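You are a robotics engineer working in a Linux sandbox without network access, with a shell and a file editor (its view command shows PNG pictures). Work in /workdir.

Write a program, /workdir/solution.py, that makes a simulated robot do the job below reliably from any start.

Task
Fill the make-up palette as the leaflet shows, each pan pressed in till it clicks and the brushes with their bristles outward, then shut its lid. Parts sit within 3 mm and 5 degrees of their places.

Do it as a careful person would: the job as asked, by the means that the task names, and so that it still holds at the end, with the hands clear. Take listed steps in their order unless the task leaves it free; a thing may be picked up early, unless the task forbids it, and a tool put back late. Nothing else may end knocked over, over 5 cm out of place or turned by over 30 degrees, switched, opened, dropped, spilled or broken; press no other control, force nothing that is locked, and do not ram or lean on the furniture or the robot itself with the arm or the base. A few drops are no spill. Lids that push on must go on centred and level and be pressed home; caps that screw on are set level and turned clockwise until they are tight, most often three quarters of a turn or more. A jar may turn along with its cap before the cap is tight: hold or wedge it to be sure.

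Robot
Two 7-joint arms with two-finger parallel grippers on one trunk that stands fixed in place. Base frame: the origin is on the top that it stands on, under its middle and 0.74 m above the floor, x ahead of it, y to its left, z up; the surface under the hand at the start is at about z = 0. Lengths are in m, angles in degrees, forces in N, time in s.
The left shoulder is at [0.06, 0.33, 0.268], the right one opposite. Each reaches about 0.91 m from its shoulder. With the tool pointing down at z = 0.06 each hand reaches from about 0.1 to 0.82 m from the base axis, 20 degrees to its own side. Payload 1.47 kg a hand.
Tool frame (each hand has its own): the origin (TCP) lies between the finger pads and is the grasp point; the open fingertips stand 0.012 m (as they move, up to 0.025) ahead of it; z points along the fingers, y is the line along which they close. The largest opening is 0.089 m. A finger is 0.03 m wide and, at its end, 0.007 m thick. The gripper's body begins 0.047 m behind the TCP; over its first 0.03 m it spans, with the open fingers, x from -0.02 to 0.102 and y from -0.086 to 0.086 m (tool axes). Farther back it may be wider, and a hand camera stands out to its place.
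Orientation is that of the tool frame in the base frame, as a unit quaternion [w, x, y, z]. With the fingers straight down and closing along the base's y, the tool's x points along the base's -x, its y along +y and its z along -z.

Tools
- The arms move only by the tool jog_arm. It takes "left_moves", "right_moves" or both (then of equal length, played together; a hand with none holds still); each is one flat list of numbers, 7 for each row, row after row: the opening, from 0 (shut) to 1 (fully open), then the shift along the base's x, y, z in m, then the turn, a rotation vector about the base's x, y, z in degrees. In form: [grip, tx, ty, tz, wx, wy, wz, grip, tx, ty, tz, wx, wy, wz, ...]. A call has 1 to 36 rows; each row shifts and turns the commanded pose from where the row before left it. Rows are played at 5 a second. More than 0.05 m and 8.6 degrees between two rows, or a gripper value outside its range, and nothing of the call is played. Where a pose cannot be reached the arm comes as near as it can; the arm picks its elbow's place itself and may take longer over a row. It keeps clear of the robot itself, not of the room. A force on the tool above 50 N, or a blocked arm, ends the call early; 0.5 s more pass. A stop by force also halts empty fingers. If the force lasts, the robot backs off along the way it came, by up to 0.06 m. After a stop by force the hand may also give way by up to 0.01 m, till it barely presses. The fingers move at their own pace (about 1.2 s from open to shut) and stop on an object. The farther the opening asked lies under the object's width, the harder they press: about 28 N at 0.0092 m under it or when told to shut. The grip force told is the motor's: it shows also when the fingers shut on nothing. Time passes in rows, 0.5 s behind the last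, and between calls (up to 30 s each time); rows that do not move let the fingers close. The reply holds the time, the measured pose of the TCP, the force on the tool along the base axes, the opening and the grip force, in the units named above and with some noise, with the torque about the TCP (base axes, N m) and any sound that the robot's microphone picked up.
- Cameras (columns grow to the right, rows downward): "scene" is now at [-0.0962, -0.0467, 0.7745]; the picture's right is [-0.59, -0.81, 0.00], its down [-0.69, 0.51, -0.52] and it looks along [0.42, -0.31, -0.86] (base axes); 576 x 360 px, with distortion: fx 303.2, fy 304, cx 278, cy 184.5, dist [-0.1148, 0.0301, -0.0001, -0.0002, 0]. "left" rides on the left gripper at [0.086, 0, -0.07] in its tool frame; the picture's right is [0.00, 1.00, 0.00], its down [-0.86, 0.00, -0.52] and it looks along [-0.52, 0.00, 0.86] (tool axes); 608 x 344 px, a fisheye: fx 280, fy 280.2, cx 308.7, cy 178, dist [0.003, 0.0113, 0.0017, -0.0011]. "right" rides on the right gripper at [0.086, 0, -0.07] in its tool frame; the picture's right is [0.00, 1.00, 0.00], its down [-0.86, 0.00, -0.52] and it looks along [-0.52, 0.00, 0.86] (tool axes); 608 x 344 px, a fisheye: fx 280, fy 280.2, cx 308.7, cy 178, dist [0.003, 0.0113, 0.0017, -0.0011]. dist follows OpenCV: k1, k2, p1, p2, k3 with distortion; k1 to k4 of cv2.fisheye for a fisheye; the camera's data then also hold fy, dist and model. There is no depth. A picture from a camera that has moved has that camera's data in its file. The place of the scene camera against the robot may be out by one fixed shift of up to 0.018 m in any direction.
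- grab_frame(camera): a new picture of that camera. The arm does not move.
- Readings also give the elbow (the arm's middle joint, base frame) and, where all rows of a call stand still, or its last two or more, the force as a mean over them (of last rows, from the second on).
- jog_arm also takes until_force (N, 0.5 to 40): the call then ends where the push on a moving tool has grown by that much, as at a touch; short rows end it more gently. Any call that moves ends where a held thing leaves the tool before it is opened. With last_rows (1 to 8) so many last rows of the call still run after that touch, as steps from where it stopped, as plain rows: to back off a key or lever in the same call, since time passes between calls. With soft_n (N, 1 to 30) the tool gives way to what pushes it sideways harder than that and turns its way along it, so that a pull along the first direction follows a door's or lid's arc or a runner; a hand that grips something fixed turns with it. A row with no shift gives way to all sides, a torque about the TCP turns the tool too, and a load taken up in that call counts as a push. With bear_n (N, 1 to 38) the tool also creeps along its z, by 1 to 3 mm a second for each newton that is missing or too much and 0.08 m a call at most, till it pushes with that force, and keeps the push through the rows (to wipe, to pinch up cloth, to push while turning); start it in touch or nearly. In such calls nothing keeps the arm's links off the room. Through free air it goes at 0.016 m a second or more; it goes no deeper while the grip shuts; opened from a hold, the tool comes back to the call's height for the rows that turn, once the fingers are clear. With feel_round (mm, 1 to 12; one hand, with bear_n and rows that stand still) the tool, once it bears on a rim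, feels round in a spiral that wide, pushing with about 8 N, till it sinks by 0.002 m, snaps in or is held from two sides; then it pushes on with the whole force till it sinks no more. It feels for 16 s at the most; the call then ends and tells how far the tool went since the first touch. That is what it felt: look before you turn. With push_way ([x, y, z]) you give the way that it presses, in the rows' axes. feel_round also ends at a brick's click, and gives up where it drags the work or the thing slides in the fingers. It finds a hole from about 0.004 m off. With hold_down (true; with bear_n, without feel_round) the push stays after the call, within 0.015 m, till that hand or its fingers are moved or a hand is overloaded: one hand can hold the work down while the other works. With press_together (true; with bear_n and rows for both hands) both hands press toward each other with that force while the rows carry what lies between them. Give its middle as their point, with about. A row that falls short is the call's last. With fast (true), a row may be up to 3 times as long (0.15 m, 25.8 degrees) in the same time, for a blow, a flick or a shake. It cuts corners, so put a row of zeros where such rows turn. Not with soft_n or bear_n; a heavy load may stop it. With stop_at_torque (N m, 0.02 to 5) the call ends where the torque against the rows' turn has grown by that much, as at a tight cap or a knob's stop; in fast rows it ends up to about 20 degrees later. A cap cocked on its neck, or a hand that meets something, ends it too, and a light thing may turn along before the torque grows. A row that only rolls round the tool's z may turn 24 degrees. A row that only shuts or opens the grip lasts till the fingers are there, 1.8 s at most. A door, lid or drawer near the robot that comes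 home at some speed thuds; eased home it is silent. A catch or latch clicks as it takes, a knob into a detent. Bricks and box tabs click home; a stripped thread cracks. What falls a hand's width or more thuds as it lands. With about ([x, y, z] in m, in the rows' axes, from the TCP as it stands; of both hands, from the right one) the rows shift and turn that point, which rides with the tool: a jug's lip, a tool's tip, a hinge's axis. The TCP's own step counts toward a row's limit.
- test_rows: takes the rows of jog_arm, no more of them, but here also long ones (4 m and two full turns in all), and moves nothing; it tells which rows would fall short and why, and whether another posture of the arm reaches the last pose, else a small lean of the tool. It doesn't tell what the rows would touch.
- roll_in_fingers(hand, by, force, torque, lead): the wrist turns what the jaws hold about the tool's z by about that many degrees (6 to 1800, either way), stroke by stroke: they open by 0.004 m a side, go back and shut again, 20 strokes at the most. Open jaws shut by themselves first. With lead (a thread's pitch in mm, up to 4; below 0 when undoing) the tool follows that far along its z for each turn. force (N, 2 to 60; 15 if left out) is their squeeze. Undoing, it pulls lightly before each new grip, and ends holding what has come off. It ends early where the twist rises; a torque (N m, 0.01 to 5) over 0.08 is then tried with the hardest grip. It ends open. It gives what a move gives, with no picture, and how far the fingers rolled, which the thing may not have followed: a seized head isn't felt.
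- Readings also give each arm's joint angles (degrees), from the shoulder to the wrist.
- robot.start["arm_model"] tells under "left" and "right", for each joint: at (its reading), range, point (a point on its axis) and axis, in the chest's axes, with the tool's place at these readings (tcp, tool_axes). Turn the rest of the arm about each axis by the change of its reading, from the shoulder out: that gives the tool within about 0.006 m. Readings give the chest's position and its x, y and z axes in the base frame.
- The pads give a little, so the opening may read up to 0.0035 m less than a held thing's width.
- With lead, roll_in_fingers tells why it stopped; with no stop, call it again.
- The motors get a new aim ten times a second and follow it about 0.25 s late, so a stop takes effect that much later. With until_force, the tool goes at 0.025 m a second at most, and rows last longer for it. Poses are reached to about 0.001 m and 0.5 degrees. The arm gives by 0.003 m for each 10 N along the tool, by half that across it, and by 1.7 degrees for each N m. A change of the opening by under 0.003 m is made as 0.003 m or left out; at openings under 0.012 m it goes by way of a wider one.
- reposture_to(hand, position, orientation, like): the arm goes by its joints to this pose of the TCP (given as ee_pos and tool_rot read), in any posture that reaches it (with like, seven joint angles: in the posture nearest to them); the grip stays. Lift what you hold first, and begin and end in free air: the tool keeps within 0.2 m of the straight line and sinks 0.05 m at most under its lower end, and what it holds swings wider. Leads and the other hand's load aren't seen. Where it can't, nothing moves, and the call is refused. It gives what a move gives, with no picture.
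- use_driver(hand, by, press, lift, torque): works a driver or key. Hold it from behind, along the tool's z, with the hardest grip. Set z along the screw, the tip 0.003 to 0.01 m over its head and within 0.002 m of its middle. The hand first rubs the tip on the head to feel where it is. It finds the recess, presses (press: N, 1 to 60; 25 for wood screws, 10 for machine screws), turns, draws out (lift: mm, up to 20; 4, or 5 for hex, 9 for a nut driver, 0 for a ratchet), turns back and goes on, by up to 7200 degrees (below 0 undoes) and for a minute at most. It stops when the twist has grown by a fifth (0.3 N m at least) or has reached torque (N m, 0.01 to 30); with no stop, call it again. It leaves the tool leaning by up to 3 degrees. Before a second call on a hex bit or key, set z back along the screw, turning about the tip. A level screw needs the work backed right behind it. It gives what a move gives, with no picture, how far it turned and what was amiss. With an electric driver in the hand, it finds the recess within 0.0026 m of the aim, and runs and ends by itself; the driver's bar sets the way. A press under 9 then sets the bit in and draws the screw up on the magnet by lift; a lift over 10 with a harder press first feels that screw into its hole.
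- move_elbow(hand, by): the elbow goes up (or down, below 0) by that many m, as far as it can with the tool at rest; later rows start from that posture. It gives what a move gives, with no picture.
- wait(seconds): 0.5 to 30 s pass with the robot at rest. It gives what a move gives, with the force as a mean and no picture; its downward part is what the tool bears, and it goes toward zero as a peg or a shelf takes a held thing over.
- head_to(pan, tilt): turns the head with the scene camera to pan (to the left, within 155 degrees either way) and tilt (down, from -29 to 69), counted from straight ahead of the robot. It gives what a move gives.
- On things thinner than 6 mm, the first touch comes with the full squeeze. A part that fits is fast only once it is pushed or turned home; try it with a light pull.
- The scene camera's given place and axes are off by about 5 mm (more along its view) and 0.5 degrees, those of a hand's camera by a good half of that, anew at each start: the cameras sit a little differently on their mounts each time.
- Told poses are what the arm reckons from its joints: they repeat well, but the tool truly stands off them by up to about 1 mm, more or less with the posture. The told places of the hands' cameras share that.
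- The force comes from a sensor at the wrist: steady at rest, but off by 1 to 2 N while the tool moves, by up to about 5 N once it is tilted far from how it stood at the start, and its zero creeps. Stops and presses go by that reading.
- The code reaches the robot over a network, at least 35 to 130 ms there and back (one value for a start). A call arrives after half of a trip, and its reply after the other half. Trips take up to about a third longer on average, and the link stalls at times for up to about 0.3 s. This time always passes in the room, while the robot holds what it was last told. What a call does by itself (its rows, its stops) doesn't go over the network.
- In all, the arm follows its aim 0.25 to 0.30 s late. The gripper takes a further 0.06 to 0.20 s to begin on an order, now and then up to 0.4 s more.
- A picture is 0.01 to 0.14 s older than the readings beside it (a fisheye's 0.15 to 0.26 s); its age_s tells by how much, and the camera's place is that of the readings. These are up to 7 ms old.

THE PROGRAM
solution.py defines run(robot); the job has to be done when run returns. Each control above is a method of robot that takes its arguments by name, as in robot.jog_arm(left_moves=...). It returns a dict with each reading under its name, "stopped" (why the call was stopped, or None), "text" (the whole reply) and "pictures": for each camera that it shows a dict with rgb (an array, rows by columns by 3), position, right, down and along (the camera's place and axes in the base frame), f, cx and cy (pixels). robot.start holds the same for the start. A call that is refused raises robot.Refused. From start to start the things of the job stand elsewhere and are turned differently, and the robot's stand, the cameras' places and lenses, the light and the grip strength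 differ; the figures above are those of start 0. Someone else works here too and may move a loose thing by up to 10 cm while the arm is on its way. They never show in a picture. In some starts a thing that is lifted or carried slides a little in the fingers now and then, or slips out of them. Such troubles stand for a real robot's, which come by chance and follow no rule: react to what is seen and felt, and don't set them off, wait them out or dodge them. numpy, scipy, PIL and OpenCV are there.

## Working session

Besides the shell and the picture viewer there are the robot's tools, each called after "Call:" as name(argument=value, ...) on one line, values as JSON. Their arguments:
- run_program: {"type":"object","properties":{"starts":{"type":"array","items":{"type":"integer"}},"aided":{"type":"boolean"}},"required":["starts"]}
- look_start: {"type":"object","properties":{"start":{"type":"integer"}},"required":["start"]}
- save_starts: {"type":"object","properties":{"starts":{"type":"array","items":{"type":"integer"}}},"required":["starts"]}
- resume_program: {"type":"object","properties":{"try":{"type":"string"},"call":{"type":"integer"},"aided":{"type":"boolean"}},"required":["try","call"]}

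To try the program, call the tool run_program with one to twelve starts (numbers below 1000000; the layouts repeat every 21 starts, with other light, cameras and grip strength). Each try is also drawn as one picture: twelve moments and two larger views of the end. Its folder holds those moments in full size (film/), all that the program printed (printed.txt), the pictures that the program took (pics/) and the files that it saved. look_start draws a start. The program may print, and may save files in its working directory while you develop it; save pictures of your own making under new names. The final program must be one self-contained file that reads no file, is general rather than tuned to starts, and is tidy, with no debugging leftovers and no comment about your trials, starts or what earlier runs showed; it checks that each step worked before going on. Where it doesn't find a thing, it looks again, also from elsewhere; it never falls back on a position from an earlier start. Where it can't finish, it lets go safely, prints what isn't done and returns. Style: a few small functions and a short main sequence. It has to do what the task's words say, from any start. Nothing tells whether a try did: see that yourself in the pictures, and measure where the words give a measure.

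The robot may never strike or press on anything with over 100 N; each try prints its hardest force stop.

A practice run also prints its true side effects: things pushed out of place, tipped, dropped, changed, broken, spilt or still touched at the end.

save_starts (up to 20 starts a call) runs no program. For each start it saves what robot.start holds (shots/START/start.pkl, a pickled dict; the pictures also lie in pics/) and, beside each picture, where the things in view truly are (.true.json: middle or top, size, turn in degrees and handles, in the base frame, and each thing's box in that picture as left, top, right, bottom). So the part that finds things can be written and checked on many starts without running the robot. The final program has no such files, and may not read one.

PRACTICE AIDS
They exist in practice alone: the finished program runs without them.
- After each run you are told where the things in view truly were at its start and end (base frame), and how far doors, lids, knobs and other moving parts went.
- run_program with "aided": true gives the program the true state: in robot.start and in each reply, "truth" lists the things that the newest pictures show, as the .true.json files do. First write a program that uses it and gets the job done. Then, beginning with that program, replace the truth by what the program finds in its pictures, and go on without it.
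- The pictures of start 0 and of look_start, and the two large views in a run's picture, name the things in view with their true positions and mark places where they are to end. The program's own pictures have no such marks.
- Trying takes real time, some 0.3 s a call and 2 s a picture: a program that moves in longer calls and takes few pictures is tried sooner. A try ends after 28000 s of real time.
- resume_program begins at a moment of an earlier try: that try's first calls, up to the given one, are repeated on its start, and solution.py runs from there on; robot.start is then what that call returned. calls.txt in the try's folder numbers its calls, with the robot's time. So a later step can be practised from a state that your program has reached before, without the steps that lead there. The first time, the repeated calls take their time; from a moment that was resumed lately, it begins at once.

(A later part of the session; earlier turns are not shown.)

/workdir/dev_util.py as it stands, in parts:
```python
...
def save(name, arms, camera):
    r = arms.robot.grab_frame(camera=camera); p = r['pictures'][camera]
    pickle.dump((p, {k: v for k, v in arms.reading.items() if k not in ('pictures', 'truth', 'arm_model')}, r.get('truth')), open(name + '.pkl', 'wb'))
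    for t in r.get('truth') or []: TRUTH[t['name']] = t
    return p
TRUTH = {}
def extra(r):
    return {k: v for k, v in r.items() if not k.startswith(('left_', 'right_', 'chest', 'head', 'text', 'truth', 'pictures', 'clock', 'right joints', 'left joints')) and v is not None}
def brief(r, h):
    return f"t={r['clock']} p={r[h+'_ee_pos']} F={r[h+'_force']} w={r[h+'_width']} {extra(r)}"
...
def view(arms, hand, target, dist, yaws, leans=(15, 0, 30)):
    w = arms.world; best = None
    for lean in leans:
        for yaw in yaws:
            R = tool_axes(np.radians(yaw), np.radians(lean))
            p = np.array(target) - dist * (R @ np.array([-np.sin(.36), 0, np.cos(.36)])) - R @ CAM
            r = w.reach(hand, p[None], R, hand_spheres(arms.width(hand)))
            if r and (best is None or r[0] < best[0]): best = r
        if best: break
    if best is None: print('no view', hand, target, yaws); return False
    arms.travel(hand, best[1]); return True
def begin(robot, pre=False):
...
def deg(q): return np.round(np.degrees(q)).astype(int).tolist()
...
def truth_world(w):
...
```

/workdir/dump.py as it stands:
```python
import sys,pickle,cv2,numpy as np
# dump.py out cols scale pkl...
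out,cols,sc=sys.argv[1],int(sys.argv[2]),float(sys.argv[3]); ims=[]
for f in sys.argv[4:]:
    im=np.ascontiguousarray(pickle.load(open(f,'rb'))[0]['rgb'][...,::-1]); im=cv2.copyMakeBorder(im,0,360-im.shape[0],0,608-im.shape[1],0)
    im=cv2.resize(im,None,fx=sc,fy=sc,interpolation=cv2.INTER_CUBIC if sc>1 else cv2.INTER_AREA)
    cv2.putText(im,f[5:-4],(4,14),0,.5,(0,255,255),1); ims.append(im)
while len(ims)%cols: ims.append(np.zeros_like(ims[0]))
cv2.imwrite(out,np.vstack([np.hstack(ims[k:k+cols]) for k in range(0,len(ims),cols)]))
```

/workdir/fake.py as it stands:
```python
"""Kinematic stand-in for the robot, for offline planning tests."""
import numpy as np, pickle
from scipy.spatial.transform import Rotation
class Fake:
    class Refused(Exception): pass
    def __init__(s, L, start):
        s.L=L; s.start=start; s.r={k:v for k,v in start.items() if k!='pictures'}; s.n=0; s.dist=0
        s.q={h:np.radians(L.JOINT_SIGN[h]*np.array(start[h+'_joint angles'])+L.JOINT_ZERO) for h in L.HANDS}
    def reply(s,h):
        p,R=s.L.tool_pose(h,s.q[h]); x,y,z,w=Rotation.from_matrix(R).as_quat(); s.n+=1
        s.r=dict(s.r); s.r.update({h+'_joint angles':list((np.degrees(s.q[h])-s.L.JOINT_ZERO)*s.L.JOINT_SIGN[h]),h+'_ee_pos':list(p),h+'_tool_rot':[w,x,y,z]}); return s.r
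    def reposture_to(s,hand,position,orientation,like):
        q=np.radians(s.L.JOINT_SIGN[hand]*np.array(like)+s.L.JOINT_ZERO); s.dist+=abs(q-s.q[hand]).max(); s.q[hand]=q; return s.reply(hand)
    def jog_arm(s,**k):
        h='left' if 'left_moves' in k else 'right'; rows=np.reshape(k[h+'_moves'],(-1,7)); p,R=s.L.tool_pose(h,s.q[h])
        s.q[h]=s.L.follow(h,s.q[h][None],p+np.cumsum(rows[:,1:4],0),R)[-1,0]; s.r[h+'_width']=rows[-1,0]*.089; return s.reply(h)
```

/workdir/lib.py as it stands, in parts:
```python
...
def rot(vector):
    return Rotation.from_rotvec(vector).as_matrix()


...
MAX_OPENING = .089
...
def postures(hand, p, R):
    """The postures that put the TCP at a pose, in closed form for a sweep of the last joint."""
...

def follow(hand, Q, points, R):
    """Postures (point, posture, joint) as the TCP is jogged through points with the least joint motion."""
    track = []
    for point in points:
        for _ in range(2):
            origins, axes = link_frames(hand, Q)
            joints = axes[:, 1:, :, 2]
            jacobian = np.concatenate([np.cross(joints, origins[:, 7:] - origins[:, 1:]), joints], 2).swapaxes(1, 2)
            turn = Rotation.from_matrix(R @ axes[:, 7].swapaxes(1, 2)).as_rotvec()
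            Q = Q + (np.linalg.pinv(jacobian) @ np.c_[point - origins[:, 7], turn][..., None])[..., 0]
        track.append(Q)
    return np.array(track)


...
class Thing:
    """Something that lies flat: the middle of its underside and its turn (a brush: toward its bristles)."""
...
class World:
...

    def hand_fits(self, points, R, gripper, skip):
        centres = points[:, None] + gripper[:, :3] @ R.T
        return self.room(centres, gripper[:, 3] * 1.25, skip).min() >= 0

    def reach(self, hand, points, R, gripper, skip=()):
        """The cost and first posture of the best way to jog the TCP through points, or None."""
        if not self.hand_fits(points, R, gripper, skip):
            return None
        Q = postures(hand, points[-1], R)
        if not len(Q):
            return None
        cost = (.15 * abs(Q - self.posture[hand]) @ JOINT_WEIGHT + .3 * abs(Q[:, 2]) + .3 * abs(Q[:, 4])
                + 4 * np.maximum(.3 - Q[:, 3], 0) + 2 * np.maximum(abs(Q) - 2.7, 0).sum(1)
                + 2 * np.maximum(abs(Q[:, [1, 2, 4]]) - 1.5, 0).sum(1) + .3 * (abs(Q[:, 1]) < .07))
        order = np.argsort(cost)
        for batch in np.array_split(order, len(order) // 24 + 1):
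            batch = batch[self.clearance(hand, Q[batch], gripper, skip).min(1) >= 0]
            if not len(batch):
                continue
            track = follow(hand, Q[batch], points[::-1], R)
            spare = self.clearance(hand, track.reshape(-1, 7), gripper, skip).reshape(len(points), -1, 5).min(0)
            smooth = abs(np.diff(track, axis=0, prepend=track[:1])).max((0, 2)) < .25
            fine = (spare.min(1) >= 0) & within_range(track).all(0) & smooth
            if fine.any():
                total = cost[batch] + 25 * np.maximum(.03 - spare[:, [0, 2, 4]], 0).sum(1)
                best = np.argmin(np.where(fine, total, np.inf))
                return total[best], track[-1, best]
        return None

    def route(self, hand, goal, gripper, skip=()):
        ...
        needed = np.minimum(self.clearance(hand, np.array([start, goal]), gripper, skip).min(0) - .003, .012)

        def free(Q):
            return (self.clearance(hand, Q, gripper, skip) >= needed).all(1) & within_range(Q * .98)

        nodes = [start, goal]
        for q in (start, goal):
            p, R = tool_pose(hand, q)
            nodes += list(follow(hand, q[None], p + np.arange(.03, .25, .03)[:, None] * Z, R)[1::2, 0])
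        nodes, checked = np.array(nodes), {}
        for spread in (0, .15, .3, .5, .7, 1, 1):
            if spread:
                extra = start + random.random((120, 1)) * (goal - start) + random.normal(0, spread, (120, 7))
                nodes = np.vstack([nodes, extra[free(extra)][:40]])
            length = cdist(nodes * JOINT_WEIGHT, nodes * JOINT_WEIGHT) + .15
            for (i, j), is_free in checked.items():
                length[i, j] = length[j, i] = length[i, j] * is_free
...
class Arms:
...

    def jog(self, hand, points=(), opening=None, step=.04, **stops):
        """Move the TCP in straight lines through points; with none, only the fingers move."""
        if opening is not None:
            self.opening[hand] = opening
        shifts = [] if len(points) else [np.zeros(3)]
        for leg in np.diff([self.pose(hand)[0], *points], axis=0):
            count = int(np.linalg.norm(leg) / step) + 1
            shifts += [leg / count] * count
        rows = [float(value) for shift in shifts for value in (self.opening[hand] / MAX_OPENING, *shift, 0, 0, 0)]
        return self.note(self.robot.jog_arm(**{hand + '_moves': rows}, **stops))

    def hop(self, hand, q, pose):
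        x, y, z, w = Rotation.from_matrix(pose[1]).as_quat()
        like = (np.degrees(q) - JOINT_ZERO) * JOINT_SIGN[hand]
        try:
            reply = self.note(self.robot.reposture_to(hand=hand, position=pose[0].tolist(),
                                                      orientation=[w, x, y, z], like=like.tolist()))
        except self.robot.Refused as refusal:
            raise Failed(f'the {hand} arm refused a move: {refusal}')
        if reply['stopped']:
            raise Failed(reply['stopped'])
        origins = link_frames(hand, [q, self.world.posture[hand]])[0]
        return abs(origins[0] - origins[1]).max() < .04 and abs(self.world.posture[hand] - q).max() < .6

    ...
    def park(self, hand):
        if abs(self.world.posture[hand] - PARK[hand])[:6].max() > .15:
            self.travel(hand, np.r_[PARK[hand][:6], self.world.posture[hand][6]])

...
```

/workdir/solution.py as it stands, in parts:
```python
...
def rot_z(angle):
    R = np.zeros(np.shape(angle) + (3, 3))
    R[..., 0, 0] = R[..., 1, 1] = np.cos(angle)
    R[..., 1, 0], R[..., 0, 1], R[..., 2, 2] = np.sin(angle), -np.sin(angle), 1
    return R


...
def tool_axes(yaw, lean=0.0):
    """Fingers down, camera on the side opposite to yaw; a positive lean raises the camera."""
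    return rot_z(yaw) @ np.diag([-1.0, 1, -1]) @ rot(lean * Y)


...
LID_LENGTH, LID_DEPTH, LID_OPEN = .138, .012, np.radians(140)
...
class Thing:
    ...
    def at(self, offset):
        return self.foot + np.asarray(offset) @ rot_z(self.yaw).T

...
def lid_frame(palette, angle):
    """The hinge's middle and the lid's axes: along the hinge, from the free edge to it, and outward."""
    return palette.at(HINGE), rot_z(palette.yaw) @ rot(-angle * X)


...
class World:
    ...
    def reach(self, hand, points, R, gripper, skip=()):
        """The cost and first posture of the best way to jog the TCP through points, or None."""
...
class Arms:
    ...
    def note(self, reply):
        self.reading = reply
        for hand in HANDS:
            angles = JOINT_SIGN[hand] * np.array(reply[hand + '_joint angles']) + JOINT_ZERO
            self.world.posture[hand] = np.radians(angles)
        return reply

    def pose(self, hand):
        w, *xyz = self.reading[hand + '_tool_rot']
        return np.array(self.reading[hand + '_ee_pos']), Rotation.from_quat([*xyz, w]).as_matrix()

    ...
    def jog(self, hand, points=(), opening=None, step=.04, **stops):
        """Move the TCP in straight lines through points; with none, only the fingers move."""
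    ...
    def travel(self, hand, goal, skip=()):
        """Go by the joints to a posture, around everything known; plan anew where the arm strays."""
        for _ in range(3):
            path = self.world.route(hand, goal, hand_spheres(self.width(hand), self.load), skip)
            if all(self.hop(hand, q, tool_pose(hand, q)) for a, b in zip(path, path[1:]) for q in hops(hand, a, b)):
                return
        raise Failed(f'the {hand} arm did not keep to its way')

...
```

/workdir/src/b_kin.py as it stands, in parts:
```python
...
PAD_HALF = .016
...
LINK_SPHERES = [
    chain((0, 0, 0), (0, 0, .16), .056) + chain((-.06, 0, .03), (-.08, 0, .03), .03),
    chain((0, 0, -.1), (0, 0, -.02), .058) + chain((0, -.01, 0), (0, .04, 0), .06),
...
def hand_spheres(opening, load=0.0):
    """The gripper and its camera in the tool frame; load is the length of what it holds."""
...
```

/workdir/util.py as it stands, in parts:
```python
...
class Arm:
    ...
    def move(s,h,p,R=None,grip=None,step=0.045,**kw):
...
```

```bash
cd /workdir; sed -i 's/chain((0, 0, 0), (0, 0, .16), .056) + chain/chain((0, 0, 0), (0, 0, .16), .061) + chain/' src/b_kin.py; cat > dev_run.py <<'E'

def lid_state(a):
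    save('tmp', a, 'scene'); t = TRUTH['make-up palette']
    return TRUTH['make-up palette lid'].get('now'), t['centre'], t['yaw']
def run(robot):
    w, a = begin(robot); h = 'left'
    a.note(robot.head_to(pan=-25, tilt=62)); lid_state(a); truth_world(w); P = w.palette
    R = tool_axes(P.yaw + np.pi / 2); v = rot_z(P.yaw) @ Y; G = hand_spheres(0)
    def tcp(deg_, side=1, u=-.05):
        t = np.radians(deg_); o, A = lid_frame(P, t); edge = side * (deg_ - 90) > 0
        return o + A @ (u, -LID_LENGTH + .015 * (not edge), LID_DEPTH * (side > 0)) - .015 * edge * Z + side * PAD_HALF * v + .025 * Z
    a.jog(h, opening=0)
    s = tcp(140) + .012 * v
    r = w.reach(h, np.array([s + .06 * Z, s]), R, G, ('lid',)); print(r)
    a.travel(h, r[1]); a.jog(h, [s], until_force=3); cur = 140
    def push(to, side=1):
        nonlocal cur
        pts = [tcp(t, side) for t in np.linspace(cur, to, int(abs(cur - to) / 5) + 1)]
        rep = a.jog(h, pts, until_force=6); s1 = lid_state(a)
        back = (v if side * (to - 90) >= 0 else lid_frame(P, np.radians(to))[1][:, 2]) * side * .015
        a.jog(h, [pts[-1] + back]); robot.wait(seconds=2); s2 = lid_state(a); save('lid%d_%d' % (to, side), a, h)
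        print(to, brief(rep, h), s1, s2[0]); cur = s2[0]; return abs(s2[0] - s1[0]) < 10
    for to in (120, 100, 85, 70, 55):
        if not push(to): break
    else:
        p = a.pose(h)[0]; s = tcp(cur, -1) - .015 * v
        a.jog(h, [[*p[:2], .2], [*s[:2], .2], s], until_force=4)
        for to in (90, 120, 140): push(to, -1)
        p = a.pose(h)[0]; s = tcp(cur) + .012 * v
        a.jog(h, [[*p[:2], .17], [*s[:2], .17], s], until_force=4)
        for to in (40, 25, 12, 4): push(to)
    p = a.pose(h)[0]; s = P.at((0, -.05, .07))
    a.jog(h, [p + .02 * Z, s + .02 * Z, s]); print('touch', brief(a.jog(h, [s - .03 * Z], until_force=1.5), h))
    for k in range(10):
        rep = a.note(robot.jog_arm(left_moves=[0, 0, 0, -.0015, 0, 0, 0])); print('press', brief(rep, h))
        if rep['left_force'][2] > 22: break
    a.jog(h, [s + .08 * Z]); print(lid_state(a)); save('end', a, h)
E
cat src/[a-d]_*.py dev_util.py dev_run.py > solution.py
```

```text
(no output)
```

Call:
run_program(starts=[13], aided=true)

```text
start 13: the program ran to its end; ended at 222 s after 107 calls; force stops 0; side effects: none; picture: runs/015_start13/film.png
truly, at the start (base frame, m): make-up palette middle [0.286, -0.197, 0.007], turned -84.0 degrees; pink eye brush middle [0.327, 0.021, 0.005], turned -175.0 degrees; white eye brush middle [0.306, -0.509, 0.005], turned -99.0 degrees; champagne eye shadow pan middle [0.329, -0.414, 0.006], turned 114.0 degrees; gilt eye shadow pan middle [0.115, 0.166, 0.006], turned -108.0 degrees; copper eye shadow pan middle [0.061, -0.195, 0.006], turned 111.0 degrees; cocoa eye shadow pan middle [0.481, 0.015, 0.006], turned 5.0 degrees; plum eye shadow pan middle [0.172, 0.098, 0.006], turned 85.0 degrees; frost eye shadow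 pan middle [0.245, -0.504, 0.006], turned -111.0 degrees; slate eye shadow pan middle [0.059, -0.083, 0.006], turned -105.0 degrees; moss eye shadow pan middle [0.455, -0.359, 0.006], turned -104.0 degrees; lagoon eye shadow pan middle [0.161, -0.368, 0.006], turned 31.0 degrees; navy eye shadow pan middle [0.17, -0.184, 0.006], turned 148.0 degrees; petal blush pan middle [0.158, -0.528, 0.006], turned 70.0 degrees; poppy blush pan middle [0.24, 0.061, 0.006], turned -179.0 degrees; make-up palette lid middle [0.415, -0.185, 0.052], turned to 140.0 degrees (shut 0.0, open 140.0)
truly, at the end (base frame, m): make-up palette middle [0.317, -0.175, 0.007], turned -93.0 degrees; pink eye brush middle [0.327, 0.021, 0.005], turned -175.0 degrees; white eye brush middle [0.306, -0.509, 0.005], turned -99.0 degrees; champagne eye shadow pan middle [0.329, -0.414, 0.006], turned 114.0 degrees; gilt eye shadow pan middle [0.115, 0.166, 0.006], turned -108.0 degrees; copper eye shadow pan middle [0.061, -0.195, 0.006], turned 111.0 degrees; cocoa eye shadow pan middle [0.481, 0.015, 0.006], turned 5.0 degrees; plum eye shadow pan middle [0.172, 0.098, 0.006], turned 85.0 degrees; frost eye shadow pan middle [0.245, -0.504, 0.006], turned -111.0 degrees; slate eye shadow pan middle [0.059, -0.083, 0.006], turned -105.0 degrees; moss eye shadow pan middle [0.455, -0.359, 0.006], turned -104.0 degrees; lagoon eye shadow pan middle [0.161, -0.368, 0.006], turned 31.0 degrees; navy eye shadow pan middle [0.17, -0.184, 0.006], turned 148.0 degrees; petal blush pan middle [0.158, -0.528, 0.006], turned 70.0 degrees; poppy blush pan middle [0.24, 0.061, 0.006], turned -179.0 degrees; make-up palette lid middle [0.447, -0.183, 0.052], turned to 140.0 degrees (shut 0.0, open 140.0)
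truly, parts that move: make-up palette lid turns from 0 (shut) to 140 (open) degrees: 140 at the start, 129.8 to 140 on the way, 140 at the end
(np.float64(0.6406482916899783), array([-0.76655948,  0.59363283, -0.06273199,  1.73357702,  0.03859481,
        1.14113949,  2.20220322]))
120 t=27.8 p=[0.4453, -0.13, 0.1371] F=[0.4, -0.2, 0.0] w=0.0 {} (129.9, [0.272, -0.202, 0.007], -82.0) 129.9
100 t=35.5 p=[0.4018, -0.1348, 0.1565] F=[0.1, 0.1, -0.1] w=0.0 {} (129.8, [0.269, -0.203, 0.007], -81.0) 129.8
85 t=46.4 p=[0.3678, -0.1378, 0.1613] F=[-0.2, 0.2, -0.2] w=0.0 {} (129.8, [0.269, -0.203, 0.007], -81.0) 129.8
70 t=59.8 p=[0.3356, -0.1416, 0.158] F=[-0.2, 0.3, 0.3] w=0.0 {} (138.5, [0.269, -0.203, 0.007], -81.0) 138.5
55 t=77.3 p=[0.306, -0.1441, 0.1451] F=[0.1, 0.0, 0.0] w=0.0 {} (136.4, [0.269, -0.203, 0.007], -81.0) 136.4
90 t=95.2 p=[0.3344, -0.142, 0.1608] F=[0.1, -0.4, -0.3] w=0.0 {} (140.0, [0.272, -0.201, 0.007], -82.0) 140.0
120 t=105.7 p=[0.3952, -0.1357, 0.1439] F=[0.0, -0.1, -0.2] w=0.0 {} (140.0, [0.275, -0.199, 0.007], -83.0) 140.0
140 t=112.2 p=[0.4275, -0.1319, 0.1172] F=[-0.5, -0.4, 0.3] w=0.0 {} (140.0, [0.275, -0.199, 0.007], -83.0) 140.0
40 t=134.0 p=[0.2803, -0.1479, 0.1263] F=[0.3, -0.5, -0.2] w=0.0 {} (140.0, [0.274, -0.199, 0.007], -83.0) 140.0
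25 t=156.3 p=[0.2608, -0.1502, 0.1008] F=[0.1, -0.1, 0.3] w=0.0 {} (140.0, [0.311, -0.178, 0.007], -91.0) 140.0
12 t=180.5 p=[0.2496, -0.1504, 0.0753] F=[0.1, -0.4, 0.2] w=0.0 {} (140.0, [0.313, -0.177, 0.007], -92.0) 140.0
4 t=206.1 p=[0.2456, -0.1504, 0.0579] F=[0.1, -0.2, 0.2] w=0.0 {} (140.0, [0.317, -0.175, 0.007], -93.0) 140.0
touch t=212.8 p=[0.2366, -0.2017, 0.0396] F=[-0.1, 0.0, 0.0] w=0.0 {}
press t=213.7 p=[0.2366, -0.2017, 0.0386] F=[0.0, -0.2, -0.3] w=0.0 {}
press t=214.4 p=[0.2365, -0.202, 0.0372] F=[-0.4, 0.7, 1.9] w=0.0 {}
press t=215.2 p=[0.2366, -0.2022, 0.0372] F=[-0.8, 1.5, 4.1] w=0.0 {}
press t=216.0 p=[0.2367, -0.2027, 0.0373] F=[-0.8, 1.7, 5.9] w=0.0 {}
press t=216.8 p=[0.2367, -0.2027, 0.0373] F=[-1.0, 2.5, 8.4] w=0.0 {}
press t=217.6 p=[0.2367, -0.2028, 0.0373] F=[-1.3, 3.2, 10.3] w=0.0 {}
press t=218.4 p=[0.2373, -0.2038, 0.0372] F=[-1.5, 4.7, 14.0] w=0.0 {}
press t=219.2 p=[0.2376, -0.205, 0.0373] F=[-1.8, 3.8, 14.7] w=0.0 {}
press t=220.0 p=[0.2376, -0.2051, 0.0372] F=[-2.4, 5.7, 18.3] w=0.0 {}
press t=220.8 p=[0.2377, -0.2052, 0.0372] F=[-2.8, 5.2, 19.5] w=0.0 {}
(140.0, [0.317, -0.175, 0.007], -93.0)
```

```bash
cd /workdir; python3 - <<'E'
s=open('src/b_kin.py').read()
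s=s.replace('''def follow(hand, Q, points, R):
    """Postures (point, posture, joint) as the TCP is jogged through points with the least joint motion."""
    track = []
    for point in points:''','''def follow(hand, Q, poses):
    """Postures (pose, posture, joint) as the TCP is jogged through poses with the least joint motion."""
    track = []
    for point, R in poses:''')
open('src/b_kin.py','w').write(s)
s=open('src/c_world.py').read()
s=s.replace('''    def hand_fits(self, points, R, gripper, skip):
        centres = points[:, None] + gripper[:, :3] @ R.T
''','''    def hand_fits(self, poses, gripper, skip):
        centres = np.array([p + gripper[:, :3] @ R.T for p, R in poses])
''').replace('''    def reach(self, hand, points, R, gripper, skip=()):
        """The cost and first posture of the best way to jog the TCP through points, or None."""
        if not self.hand_fits(points, R, gripper, skip):
            return None
        Q = postures(hand, points[-1], R)''','''    def reach(self, hand, poses, gripper, skip=()):
        """The cost and first posture of the best way to jog the TCP through poses, or None."""
        if not self.hand_fits(poses, gripper, skip):
            return None
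        Q = postures(hand, *poses[-1])''').replace("follow(hand, Q[batch], points[::-1], R)","follow(hand, Q[batch], poses[::-1])").replace("reshape(len(points), -1, 5)","reshape(len(poses), -1, 5)").replace("follow(hand, q[None], p + np.arange(.03, .25, .03)[:, None] * Z, R)","follow(hand, q[None], [(p + up * Z, R) for up in np.arange(.03, .25, .03)])")
open('src/c_world.py','w').write(s)
s=open('src/d_arm.py').read()
a=s.index("    def jog("); b=s.index("    def hop(")
s=s[:a]+'''    def jog(self, hand, poses=(), opening=None, step=.04, **stops):
        """Move the TCP straight through poses; with none, only the fingers move."""
        if opening is not None:
            self.opening[hand] = opening
        moves = [] if poses else [np.zeros(6)]
        for (p0, R0), (p1, R1) in itertools.pairwise([self.pose(hand), *poses]):
            turn = Rotation.from_matrix(R1 @ R0.T).as_rotvec(degrees=True)
            count = int(max(np.linalg.norm(p1 - p0) / step, np.linalg.norm(turn) / 8)) + 1
            moves += [np.r_[p1 - p0, turn] / count] * count
        rows = [float(value) for move in moves for value in (self.opening[hand] / MAX_OPENING, *move)]
        return self.note(self.robot.jog_arm(**{hand + '_moves': rows}, **stops))

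'''+s[b:]
open('src/d_arm.py','w').write(s)
s=open('dev_util.py').read()
s=s.replace("w.reach(hand, p[None], R, ","w.reach(hand, [(p, R)], ")
open('dev_util.py','w').write(s)
s=open('fake.py').read()
s=s.replace("s.q[h]=s.L.follow(h,s.q[h][None],p+np.cumsum(rows[:,1:4],0),R)[-1,0];","poses=[]\n        for r in rows: p=p+r[1:4]; R=s.L.rot(np.radians(r[4:]))@R; poses.append((p,R))\n        s.q[h]=s.L.follow(h,s.q[h][None],poses)[-1,0];")
open('fake.py','w').write(s)
E
cat > dev_run.py <<'E'

def lid_state(a):
    save('tmp', a, 'scene'); t = TRUTH['make-up palette']; truth_world(a.world); a.world.lid = np.radians(TRUTH['make-up palette lid']['now'])
    return TRUTH['make-up palette lid'].get('now'), t['centre'], t['yaw']
def run(robot):
    w, a = begin(robot); h = 'left'
    a.note(robot.head_to(pan=-25, tilt=62)); print(lid_state(a))
    def pinch_pose(t, alpha=np.radians(40)):
        P = w.palette; o, A = lid_frame(P, t); R = tool_axes(P.yaw - np.pi / 2, 0) @ rot(Y * (t - np.pi / 2 - alpha))
        corner = o + A @ (-.121, -LID_LENGTH + .022, .007)
        return corner - R @ (PAD_HALF, 0, .025), R
    def swing(to):
        poses = [pinch_pose(t) for t in np.linspace(w.lid, np.radians(to), 12)]
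        n = lid_frame(w.palette, w.lid)[1][:, 2]; first = (poses[0][0] - .03 * n, poses[0][1])
        r = w.reach(h, [first] + poses, hand_spheres(.02), ('lid',)); a.jog(h, opening=.02); a.travel(h, r[1]); save('pre%d' % to, a, h)
        print(brief(a.jog(h, poses[:1], until_force=3), h)); print(brief(a.jog(h, opening=0), h)); save('grip%d' % to, a, h); print(lid_state(a))
        for k in (4, 8, 12):
            print(brief(a.jog(h, poses[max(1, k - 4):k], until_force=10), h), lid_state(a))
        save('swung%d' % to, a, h)
        a.jog(h, opening=.02); n = lid_frame(w.palette, w.lid)[1][:, 2]; a.jog(h, [(poses[-1][0] - .03 * n, poses[-1][1])]); print('released', lid_state(a))
    def push_pose(t, lean):
        P = w.palette; o, A = lid_frame(P, t); R = tool_axes(P.yaw + np.pi / 2, lean); edge = t + lean > np.pi / 2
        corner = o + A @ (0, -LID_LENGTH + .02 * (not edge), LID_DEPTH) + .025 * edge * R[:, 2]
        return corner - R @ (PAD_HALF, 0, .025), R
    def push(tos, lean):
        lean = np.radians(lean); p, R = push_pose(w.lid, lean); first = (p - .012 * R[:, 0], R); a.jog(h, opening=0)
        r = w.reach(h, [(first[0] - .05 * R[:, 2], R), first], hand_spheres(0), ('lid',)); a.travel(h, r[1]); a.jog(h, [first])
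        for to in tos:
            print('push', to, brief(a.jog(h, [push_pose(t, lean) for t in np.linspace(w.lid, np.radians(to), 6)], until_force=5), h), lid_state(a))
        p, R = a.pose(h); a.jog(h, [(p - .01 * R[:, 0] + .04 * Z, R)])
    try:
        swing(80); swing(135); push((125, 115, 100), 20); push((85, 70, 50, 30, 15, 4), 0)
    except Exception as e: print('EXC', repr(e)); return
    R = a.pose(h)[1]; s = w.palette.at((0, -.05, .07))
    a.jog(h, [(s, R)]); print('touch', brief(a.jog(h, [(s - .03 * Z, R)], until_force=1.5), h))
    for k in range(10):
        rep = a.note(robot.jog_arm(left_moves=[0, 0, 0, -.0015, 0, 0, 0])); print('press', brief(rep, h))
        if rep['left_force'][2] > 16: break
    a.jog(h, [(s + .08 * Z, R)]); print(lid_state(a)); save('end', a, h)
E
cat src/[a-d]_*.py > lib.py; python3 - <<'E'
from lib import *
P=Thing('p','p',np.zeros(3),-np.pi/2)
for t in (140,90):
    t=np.radians(t); alpha=np.radians(40); o,A=lid_frame(P,t); R = tool_axes(P.yaw - np.pi / 2, 0) @ rot(Y * (t - np.pi / 2 - alpha)); print(np.round(A,2),'\n',np.round(R,2),'\n',np.round(A.T@R,2))
E
cat lib.py dev_util.py dev_run.py > solution.py
```

```text
[[ 0.   -0.77  0.64]
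 [-1.   -0.    0.  ]
 [ 0.   -0.64 -0.77]] 
 [[ 0.98  0.    0.17]
 [ 0.   -1.    0.  ]
 [ 0.17  0.   -0.98]] 
 [[-0.    1.   -0.  ]
 [-0.87 -0.    0.5 ]
 [ 0.5   0.    0.87]]
[[ 0.  0.  1.]
 [-1.  0.  0.]
 [ 0. -1.  0.]] 
 [[ 0.77  0.   -0.64]
 [ 0.   -1.   -0.  ]
 [-0.64  0.   -0.77]] 
 [[-0.    1.    0.  ]
 [ 0.64  0.    0.77]
 [ 0.77  0.   -0.64]]
```

```bash
cd /workdir; python3 - <<'E'
s=open('dev_run.py').read()
s=s.replace("R = tool_axes(P.yaw - np.pi / 2, 0) @ rot(Y * (t - np.pi / 2 - alpha))","R = A @ np.array([[0, -1, 0], [np.sin(alpha), 0, np.cos(alpha)], [-np.cos(alpha), 0, np.sin(alpha)]])").replace("""LID_LENGTH + .022, .007)
        return corner - R @ (PAD_HALF""","""LID_LENGTH + .022, .007)
        return corner - R @ (-PAD_HALF""")
open('dev_run.py','w').write(s)
E
cat lib.py dev_util.py dev_run.py > solution.py
```

```text
(no output)
```

Call:
run_program(starts=[13], aided=true)

```text
start 13: the program ran to its end; ended at 52 s after 49 calls; force stops 0; side effects: none; picture: runs/016_start13/film.png
truly, at the start (base frame, m): make-up palette middle [0.286, -0.197, 0.007], turned -84.0 degrees; pink eye brush middle [0.327, 0.021, 0.005], turned -175.0 degrees; white eye brush middle [0.306, -0.509, 0.005], turned -99.0 degrees; champagne eye shadow pan middle [0.329, -0.414, 0.006], turned 114.0 degrees; gilt eye shadow pan middle [0.115, 0.166, 0.006], turned -108.0 degrees; copper eye shadow pan middle [0.061, -0.195, 0.006], turned 111.0 degrees; cocoa eye shadow pan middle [0.481, 0.015, 0.006], turned 5.0 degrees; plum eye shadow pan middle [0.172, 0.098, 0.006], turned 85.0 degrees; frost eye shadow pan middle [0.245, -0.504, 0.006], turned -111.0 degrees; slate eye shadow pan middle [0.059, -0.083, 0.006],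 turned -105.0 degrees; moss eye shadow pan middle [0.455, -0.359, 0.006], turned -104.0 degrees; lagoon eye shadow pan middle [0.161, -0.368, 0.006], turned 31.0 degrees; navy eye shadow pan middle [0.17, -0.184, 0.006], turned 148.0 degrees; petal blush pan middle [0.158, -0.528, 0.006], turned 70.0 degrees; poppy blush pan middle [0.24, 0.061, 0.006], turned -179.0 degrees; make-up palette lid middle [0.415, -0.185, 0.052], turned to 140.0 degrees (shut 0.0, open 140.0)
truly, at the end (base frame, m): make-up palette middle [0.283, -0.198, 0.007], turned -83.0 degrees; pink eye brush middle [0.327, 0.021, 0.005], turned -175.0 degrees; white eye brush middle [0.306, -0.509, 0.005], turned -99.0 degrees; champagne eye shadow pan middle [0.329, -0.414, 0.006], turned 114.0 degrees; gilt eye shadow pan middle [0.115, 0.166, 0.006], turned -108.0 degrees; copper eye shadow pan middle [0.061, -0.195, 0.006], turned 111.0 degrees; cocoa eye shadow pan middle [0.481, 0.015, 0.006], turned 5.0 degrees; plum eye shadow pan middle [0.172, 0.098, 0.006], turned 85.0 degrees; frost eye shadow pan middle [0.245, -0.504, 0.006], turned -111.0 degrees; slate eye shadow pan middle [0.059, -0.083, 0.006], turned -105.0 degrees; moss eye shadow pan middle [0.455, -0.359, 0.006], turned -104.0 degrees; navy eye shadow pan middle [0.17, -0.184, 0.006], turned 148.0 degrees; poppy blush pan middle [0.24, 0.061, 0.006], turned -179.0 degrees; make-up palette lid middle [0.409, -0.183, 0.057], turned to 135.2 degrees (shut 0.0, open 140.0); leaflet middle [0.629, -0.231, 0.133], turned -89.0 degrees; stepped side panel middle [0.294, 0.235, 0.058], turned -90.0 degrees
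truly, parts that move: make-up palette lid turns from 0 (shut) to 140 (open) degrees: 140 at the start, 83.3 to 140 on the way, 135.2 at the end
(140.0, [0.286, -0.197, 0.007], -84.0)
t=25.6 p=[0.4239, -0.062, 0.1101] F=[-0.1, 0.1, -0.2] w=0.0196 {}
t=27.0 p=[0.4236, -0.0624, 0.11] F=[0.0, 0.1, -0.1] w=0.0027 {}
(140.0, [0.286, -0.197, 0.007], -84.0)
t=29.3 p=[0.3936, -0.0637, 0.1291] F=[0.0, 0.1, -1.5] w=0.0027 {} (124.7, [0.286, -0.196, 0.007], -84.0)
t=31.9 p=[0.3479, -0.0688, 0.1398] F=[0.2, -0.3, -1.3] w=0.0027 {} (102.5, [0.287, -0.196, 0.007], -84.0)
t=34.6 p=[0.301, -0.0733, 0.1319] F=[0.5, -0.2, -0.7] w=0.0032 {} (83.3, [0.284, -0.198, 0.007], -83.0)
released (83.3, [0.284, -0.198, 0.007], -83.0)
t=40.6 p=[0.3034, -0.073, 0.1353] F=[0.1, -0.3, 0.2] w=0.0201 {}
t=42.0 p=[0.3032, -0.0729, 0.1348] F=[-0.1, -0.2, 0.1] w=0.0032 {}
(83.3, [0.284, -0.197, 0.007], -83.0)
t=44.0 p=[0.3342, -0.0706, 0.1401] F=[0.0, -0.6, 0.5] w=0.0027 {} (96.7, [0.284, -0.198, 0.007], -83.0)
t=46.5 p=[0.3732, -0.065, 0.1345] F=[0.2, -0.1, 3.0] w=0.0032 {} (115.8, [0.283, -0.198, 0.007], -83.0)
t=48.9 p=[0.4119, -0.0605, 0.1154] F=[-0.1, 0.5, 0.1] w=0.0027 {} (135.2, [0.283, -0.198, 0.007], -83.0)
released (135.2, [0.283, -0.198, 0.007], -83.0)
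EXC TypeError("'NoneType' object is not subscriptable")
```

```bash
cd /workdir; sed -i 's/swing(80); swing(135); push((125, 115, 100), 20); push((85, 70, 50, 30, 15, 4), 0)/swing(90); push((75, 60, 45, 30, 15, 4), 0)/' dev_run.py; cat lib.py dev_util.py dev_run.py > solution.py
```

```text
(no output)
```

Call:
run_program(starts=[13], aided=true)

```text
start 13: the program ran to its end; ended at 65 s after 60 calls; force stops 0; side effects: none; picture: runs/017_start13/film.png
truly, at the start (base frame, m): make-up palette middle [0.286, -0.197, 0.007], turned -84.0 degrees; pink eye brush middle [0.327, 0.021, 0.005], turned -175.0 degrees; white eye brush middle [0.306, -0.509, 0.005], turned -99.0 degrees; champagne eye shadow pan middle [0.329, -0.414, 0.006], turned 114.0 degrees; gilt eye shadow pan middle [0.115, 0.166, 0.006], turned -108.0 degrees; copper eye shadow pan middle [0.061, -0.195, 0.006], turned 111.0 degrees; cocoa eye shadow pan middle [0.481, 0.015, 0.006], turned 5.0 degrees; plum eye shadow pan middle [0.172, 0.098, 0.006], turned 85.0 degrees; frost eye shadow pan middle [0.245, -0.504, 0.006], turned -111.0 degrees; slate eye shadow pan middle [0.059, -0.083, 0.006], turned -105.0 degrees; moss eye shadow pan middle [0.455, -0.359, 0.006], turned -104.0 degrees; lagoon eye shadow pan middle [0.161, -0.368, 0.006], turned 31.0 degrees; navy eye shadow pan middle [0.17, -0.184, 0.006], turned 148.0 degrees; petal blush pan middle [0.158, -0.528, 0.006], turned 70.0 degrees; poppy blush pan middle [0.24, 0.061, 0.006], turned -179.0 degrees; make-up palette lid middle [0.415, -0.185, 0.052], turned to 140.0 degrees (shut 0.0, open 140.0)
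truly, at the end (base frame, m): make-up palette middle [0.284, -0.2, 0.007], turned -84.0 degrees; pink eye brush middle [0.327, 0.021, 0.005], turned -175.0 degrees; white eye brush middle [0.306, -0.509, 0.005], turned -99.0 degrees; champagne eye shadow pan middle [0.329, -0.414, 0.006], turned 114.0 degrees; gilt eye shadow pan middle [0.115, 0.166, 0.006], turned -108.0 degrees; copper eye shadow pan middle [0.061, -0.195, 0.006], turned 111.0 degrees; cocoa eye shadow pan middle [0.481, 0.015, 0.006], turned 5.0 degrees; plum eye shadow pan middle [0.172, 0.098, 0.006], turned 85.0 degrees; frost eye shadow pan middle [0.245, -0.504, 0.006], turned -111.0 degrees; slate eye shadow pan middle [0.059, -0.083, 0.006], turned -105.0 degrees; moss eye shadow pan middle [0.455, -0.359, 0.006], turned -104.0 degrees; lagoon eye shadow pan middle [0.161, -0.368, 0.006], turned 31.0 degrees; navy eye shadow pan middle [0.17, -0.184, 0.006], turned 148.0 degrees; petal blush pan middle [0.158, -0.528, 0.006], turned 70.0 degrees; poppy blush pan middle [0.24, 0.061, 0.006], turned -179.0 degrees; make-up palette lid middle [0.283, -0.2, 0.022], turned to -0.0 degrees (shut 0.0, open 140.0)
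truly, parts that move: make-up palette lid turns from 0 (shut) to 140 (open) degrees: 140 at the start, 0 to 140 on the way, -0 at the end
(140.0, [0.286, -0.197, 0.007], -84.0)
t=25.3 p=[0.4256, -0.0623, 0.1106] F=[0.0, 0.1, 0.0] w=0.0196 {}
t=26.7 p=[0.4256, -0.0624, 0.1104] F=[-0.1, 0.0, 0.0] w=0.0027 {}
(140.0, [0.286, -0.197, 0.007], -85.0)
t=28.7 p=[0.3993, -0.0633, 0.1265] F=[0.1, 0.0, -1.3] w=0.0027 {} (127.3, [0.285, -0.197, 0.007], -84.0)
t=31.1 p=[0.3616, -0.0669, 0.1385] F=[0.5, -0.1, -1.2] w=0.0027 {} (109.5, [0.284, -0.197, 0.007], -84.0)
t=33.4 p=[0.3217, -0.0714, 0.138] F=[-0.7, 0.3, 0.5] w=0.0032 {} (92.0, [0.283, -0.197, 0.007], -84.0)
released (92.0, [0.283, -0.197, 0.007], -84.0)
push 75 t=43.4 p=[0.3495, -0.1902, 0.1552] F=[0.6, 0.3, 0.1] w=0.0 {} (75.6, [0.283, -0.197, 0.007], -84.0)
push 60 t=45.6 p=[0.3197, -0.1932, 0.1458] F=[0.4, 0.5, 0.2] w=0.0 {} (60.4, [0.283, -0.197, 0.007], -84.0)
push 45 t=47.8 p=[0.2941, -0.1953, 0.1303] F=[0.1, 0.2, 0.1] w=0.0 {} (45.9, [0.283, -0.197, 0.007], -84.0)
push 30 t=50.0 p=[0.2728, -0.1982, 0.1067] F=[0.2, 0.1, 0.3] w=0.0 {} (30.3, [0.283, -0.197, 0.007], -84.0)
push 15 t=52.3 p=[0.2581, -0.1997, 0.0803] F=[0.3, 0.3, 0.1] w=0.0 {} (15.7, [0.283, -0.197, 0.007], -84.0)
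push 4 t=54.2 p=[0.2528, -0.1994, 0.0576] F=[-0.1, 0.1, -0.1] w=0.0 {'heard': 'click'} (0.0, [0.283, -0.197, 0.007], -84.0)
touch t=58.1 p=[0.2333, -0.2027, 0.0488] F=[-0.1, 0.4, 0.7] w=0.0 {'stopped': "stopped in row 1 (left hand): the force on the tool changed by as much as was asked; the commanded pose now lies on the row's line, as far along as the tool got", 'stopped in row 1 (left hand)': "the force on the tool changed by as much as was asked; the commanded pose now lies on the row's line, as far along as the tool got"}
press t=58.9 p=[0.2333, -0.2028, 0.0487] F=[-0.2, 1.0, 2.4] w=0.0 {}
press t=59.7 p=[0.2333, -0.2028, 0.0487] F=[-1.3, 1.3, 5.5] w=0.0 {}
press t=60.5 p=[0.2333, -0.2028, 0.0487] F=[-1.5, 2.5, 7.3] w=0.0 {}
press t=61.3 p=[0.2335, -0.2032, 0.0486] F=[-2.0, 3.4, 10.8] w=0.0 {}
press t=62.1 p=[0.2338, -0.2034, 0.0486] F=[-1.2, 3.8, 12.2] w=0.0 {}
press t=62.9 p=[0.2339, -0.2039, 0.0486] F=[-1.6, 5.3, 15.7] w=0.0 {}
press t=63.7 p=[0.2338, -0.2048, 0.0486] F=[-1.6, 5.3, 16.7] w=0.0 {}
(-0.0, [0.284, -0.2, 0.007], -84.0)
```

```bash
cd /workdir; d=runs/017_start13; python3 dump.py pics/m.png 2 1.3 $d/pre90.pkl $d/grip90.pkl $d/swung90.pkl $d/end.pkl
```

```text
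(no output)
```

View /workdir/pics/m.png

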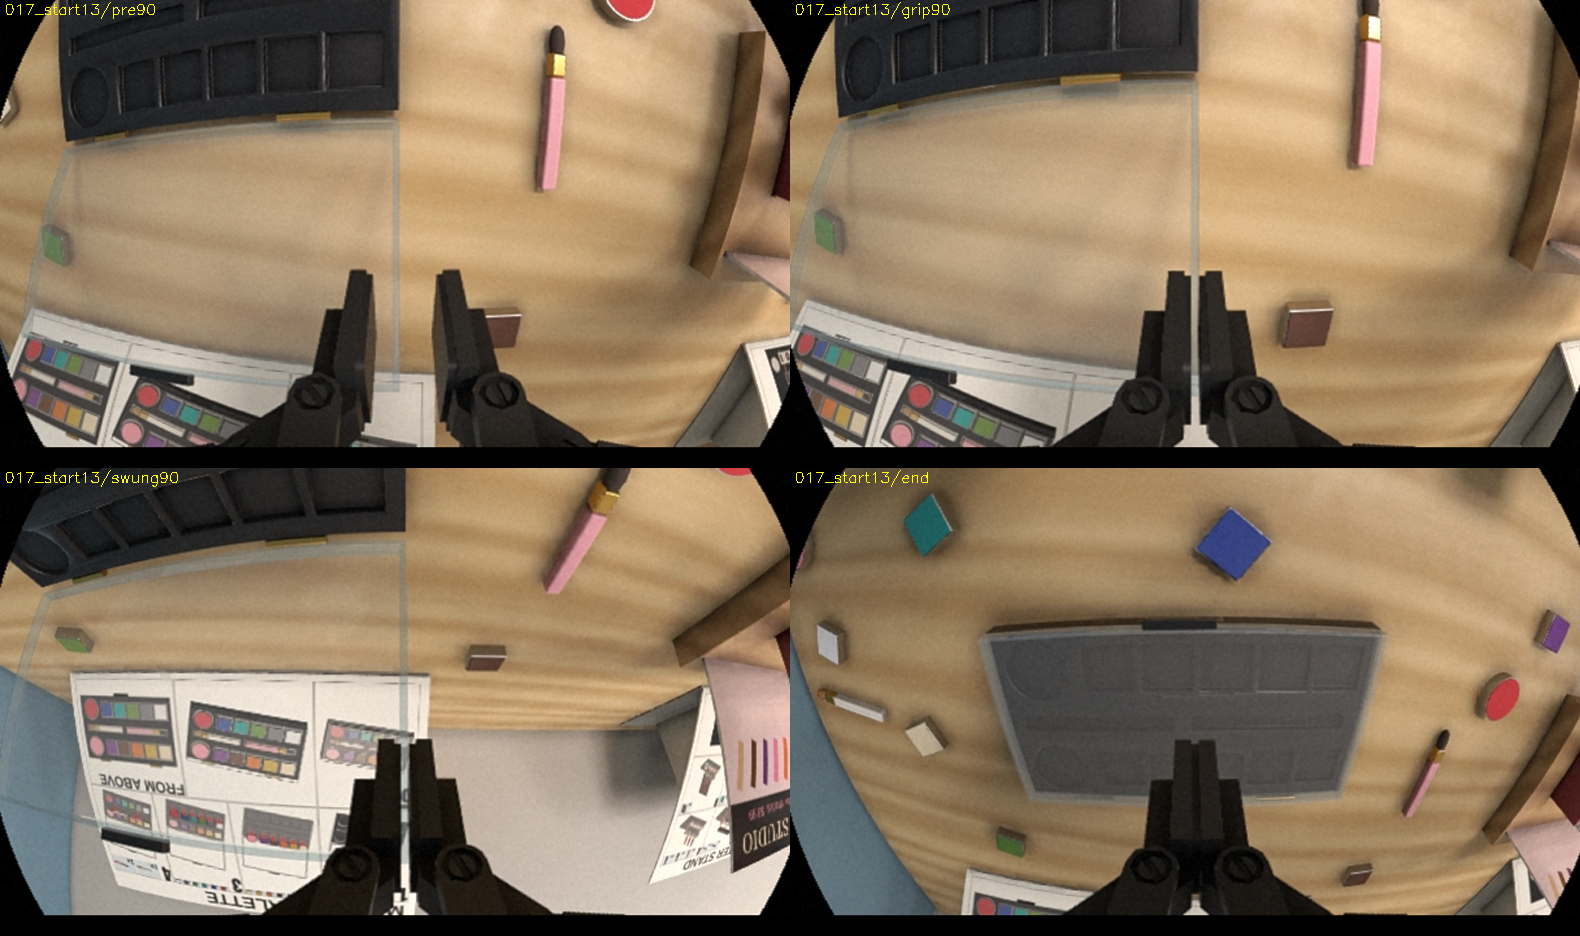

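```bash
cd /workdir
cat > dev_run.py <<'E'

def run(robot):
    t0 = time.time()
    w, a = begin(robot, True)
    for k, (pan, tilt) in enumerate(((35, 62), (0, 69), (-45, 62))):
        a.note(robot.head_to(pan=pan, tilt=tilt)); save('scene%d' % k, a, 'scene')
    c = TRUTH['make-up palette']['centre']; first = dict(TRUTH); high = w.field; rng = np.random.default_rng(int(abs(c[0] * 1e3)))
    def tryview(name, *args, **kw):
        try:
            if view(a, h, *args, **kw): save(name, a, h)
        except Failed as e: print(name, e)
    for h, s in (('right', -1), ('left', 1)):
        w.field = high
        for k, (x, y, yaws) in enumerate(((.12, .22, (180, 150, 210, 90, -90)), (.42, .22, (0, 30, -30)), (.27, 0, (90, -90, 120, -120)))):
            tryview('%s%d' % (h, k), (x, max(c[1] + s * y, w.wall + .12), 0), .42, yaws)
        truth_world(w); y0 = np.degrees(w.palette.yaw)
        for k, yaw in enumerate((90, 180, 270, 0)):
            tryview('cal_%s%d' % (h, k), w.palette.foot, .25, (y0 + yaw, y0 + yaw + 25, y0 + yaw - 25), leans=(0, 15, 30))
        a.jog(h, opening=.045); n = 0
        for name in rng.permutation(sorted(w.parts)):
            part = w.parts[name]
            if (part.foot[1] - c[1]) * s < 0 or n >= 3: continue
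            lean = np.radians(rng.choice([0, 0, 0, 30, 45])); R = tool_axes(part.yaw + rng.integers(2) * np.pi, lean)
            r = w.reach(h, [(part.foot + .021 * Z - .085 * R[:, 2], R)], hand_spheres(.045))
            if r and r[0] < 2:
                try: a.travel(h, r[1]); save('part_%s_%s' % (h, name.split()[0]), a, h); n += 1
                except Failed as e: print(name, e)
        a.park(h)
    print('real', round(time.time() - t0), extra(a.reading))
    pickle.dump({**TRUTH, **first}, open('truth.pkl', 'wb'))
E
cat lib.py dev_util.py dev_run.py > solution.py
```

```text
(no output)
```

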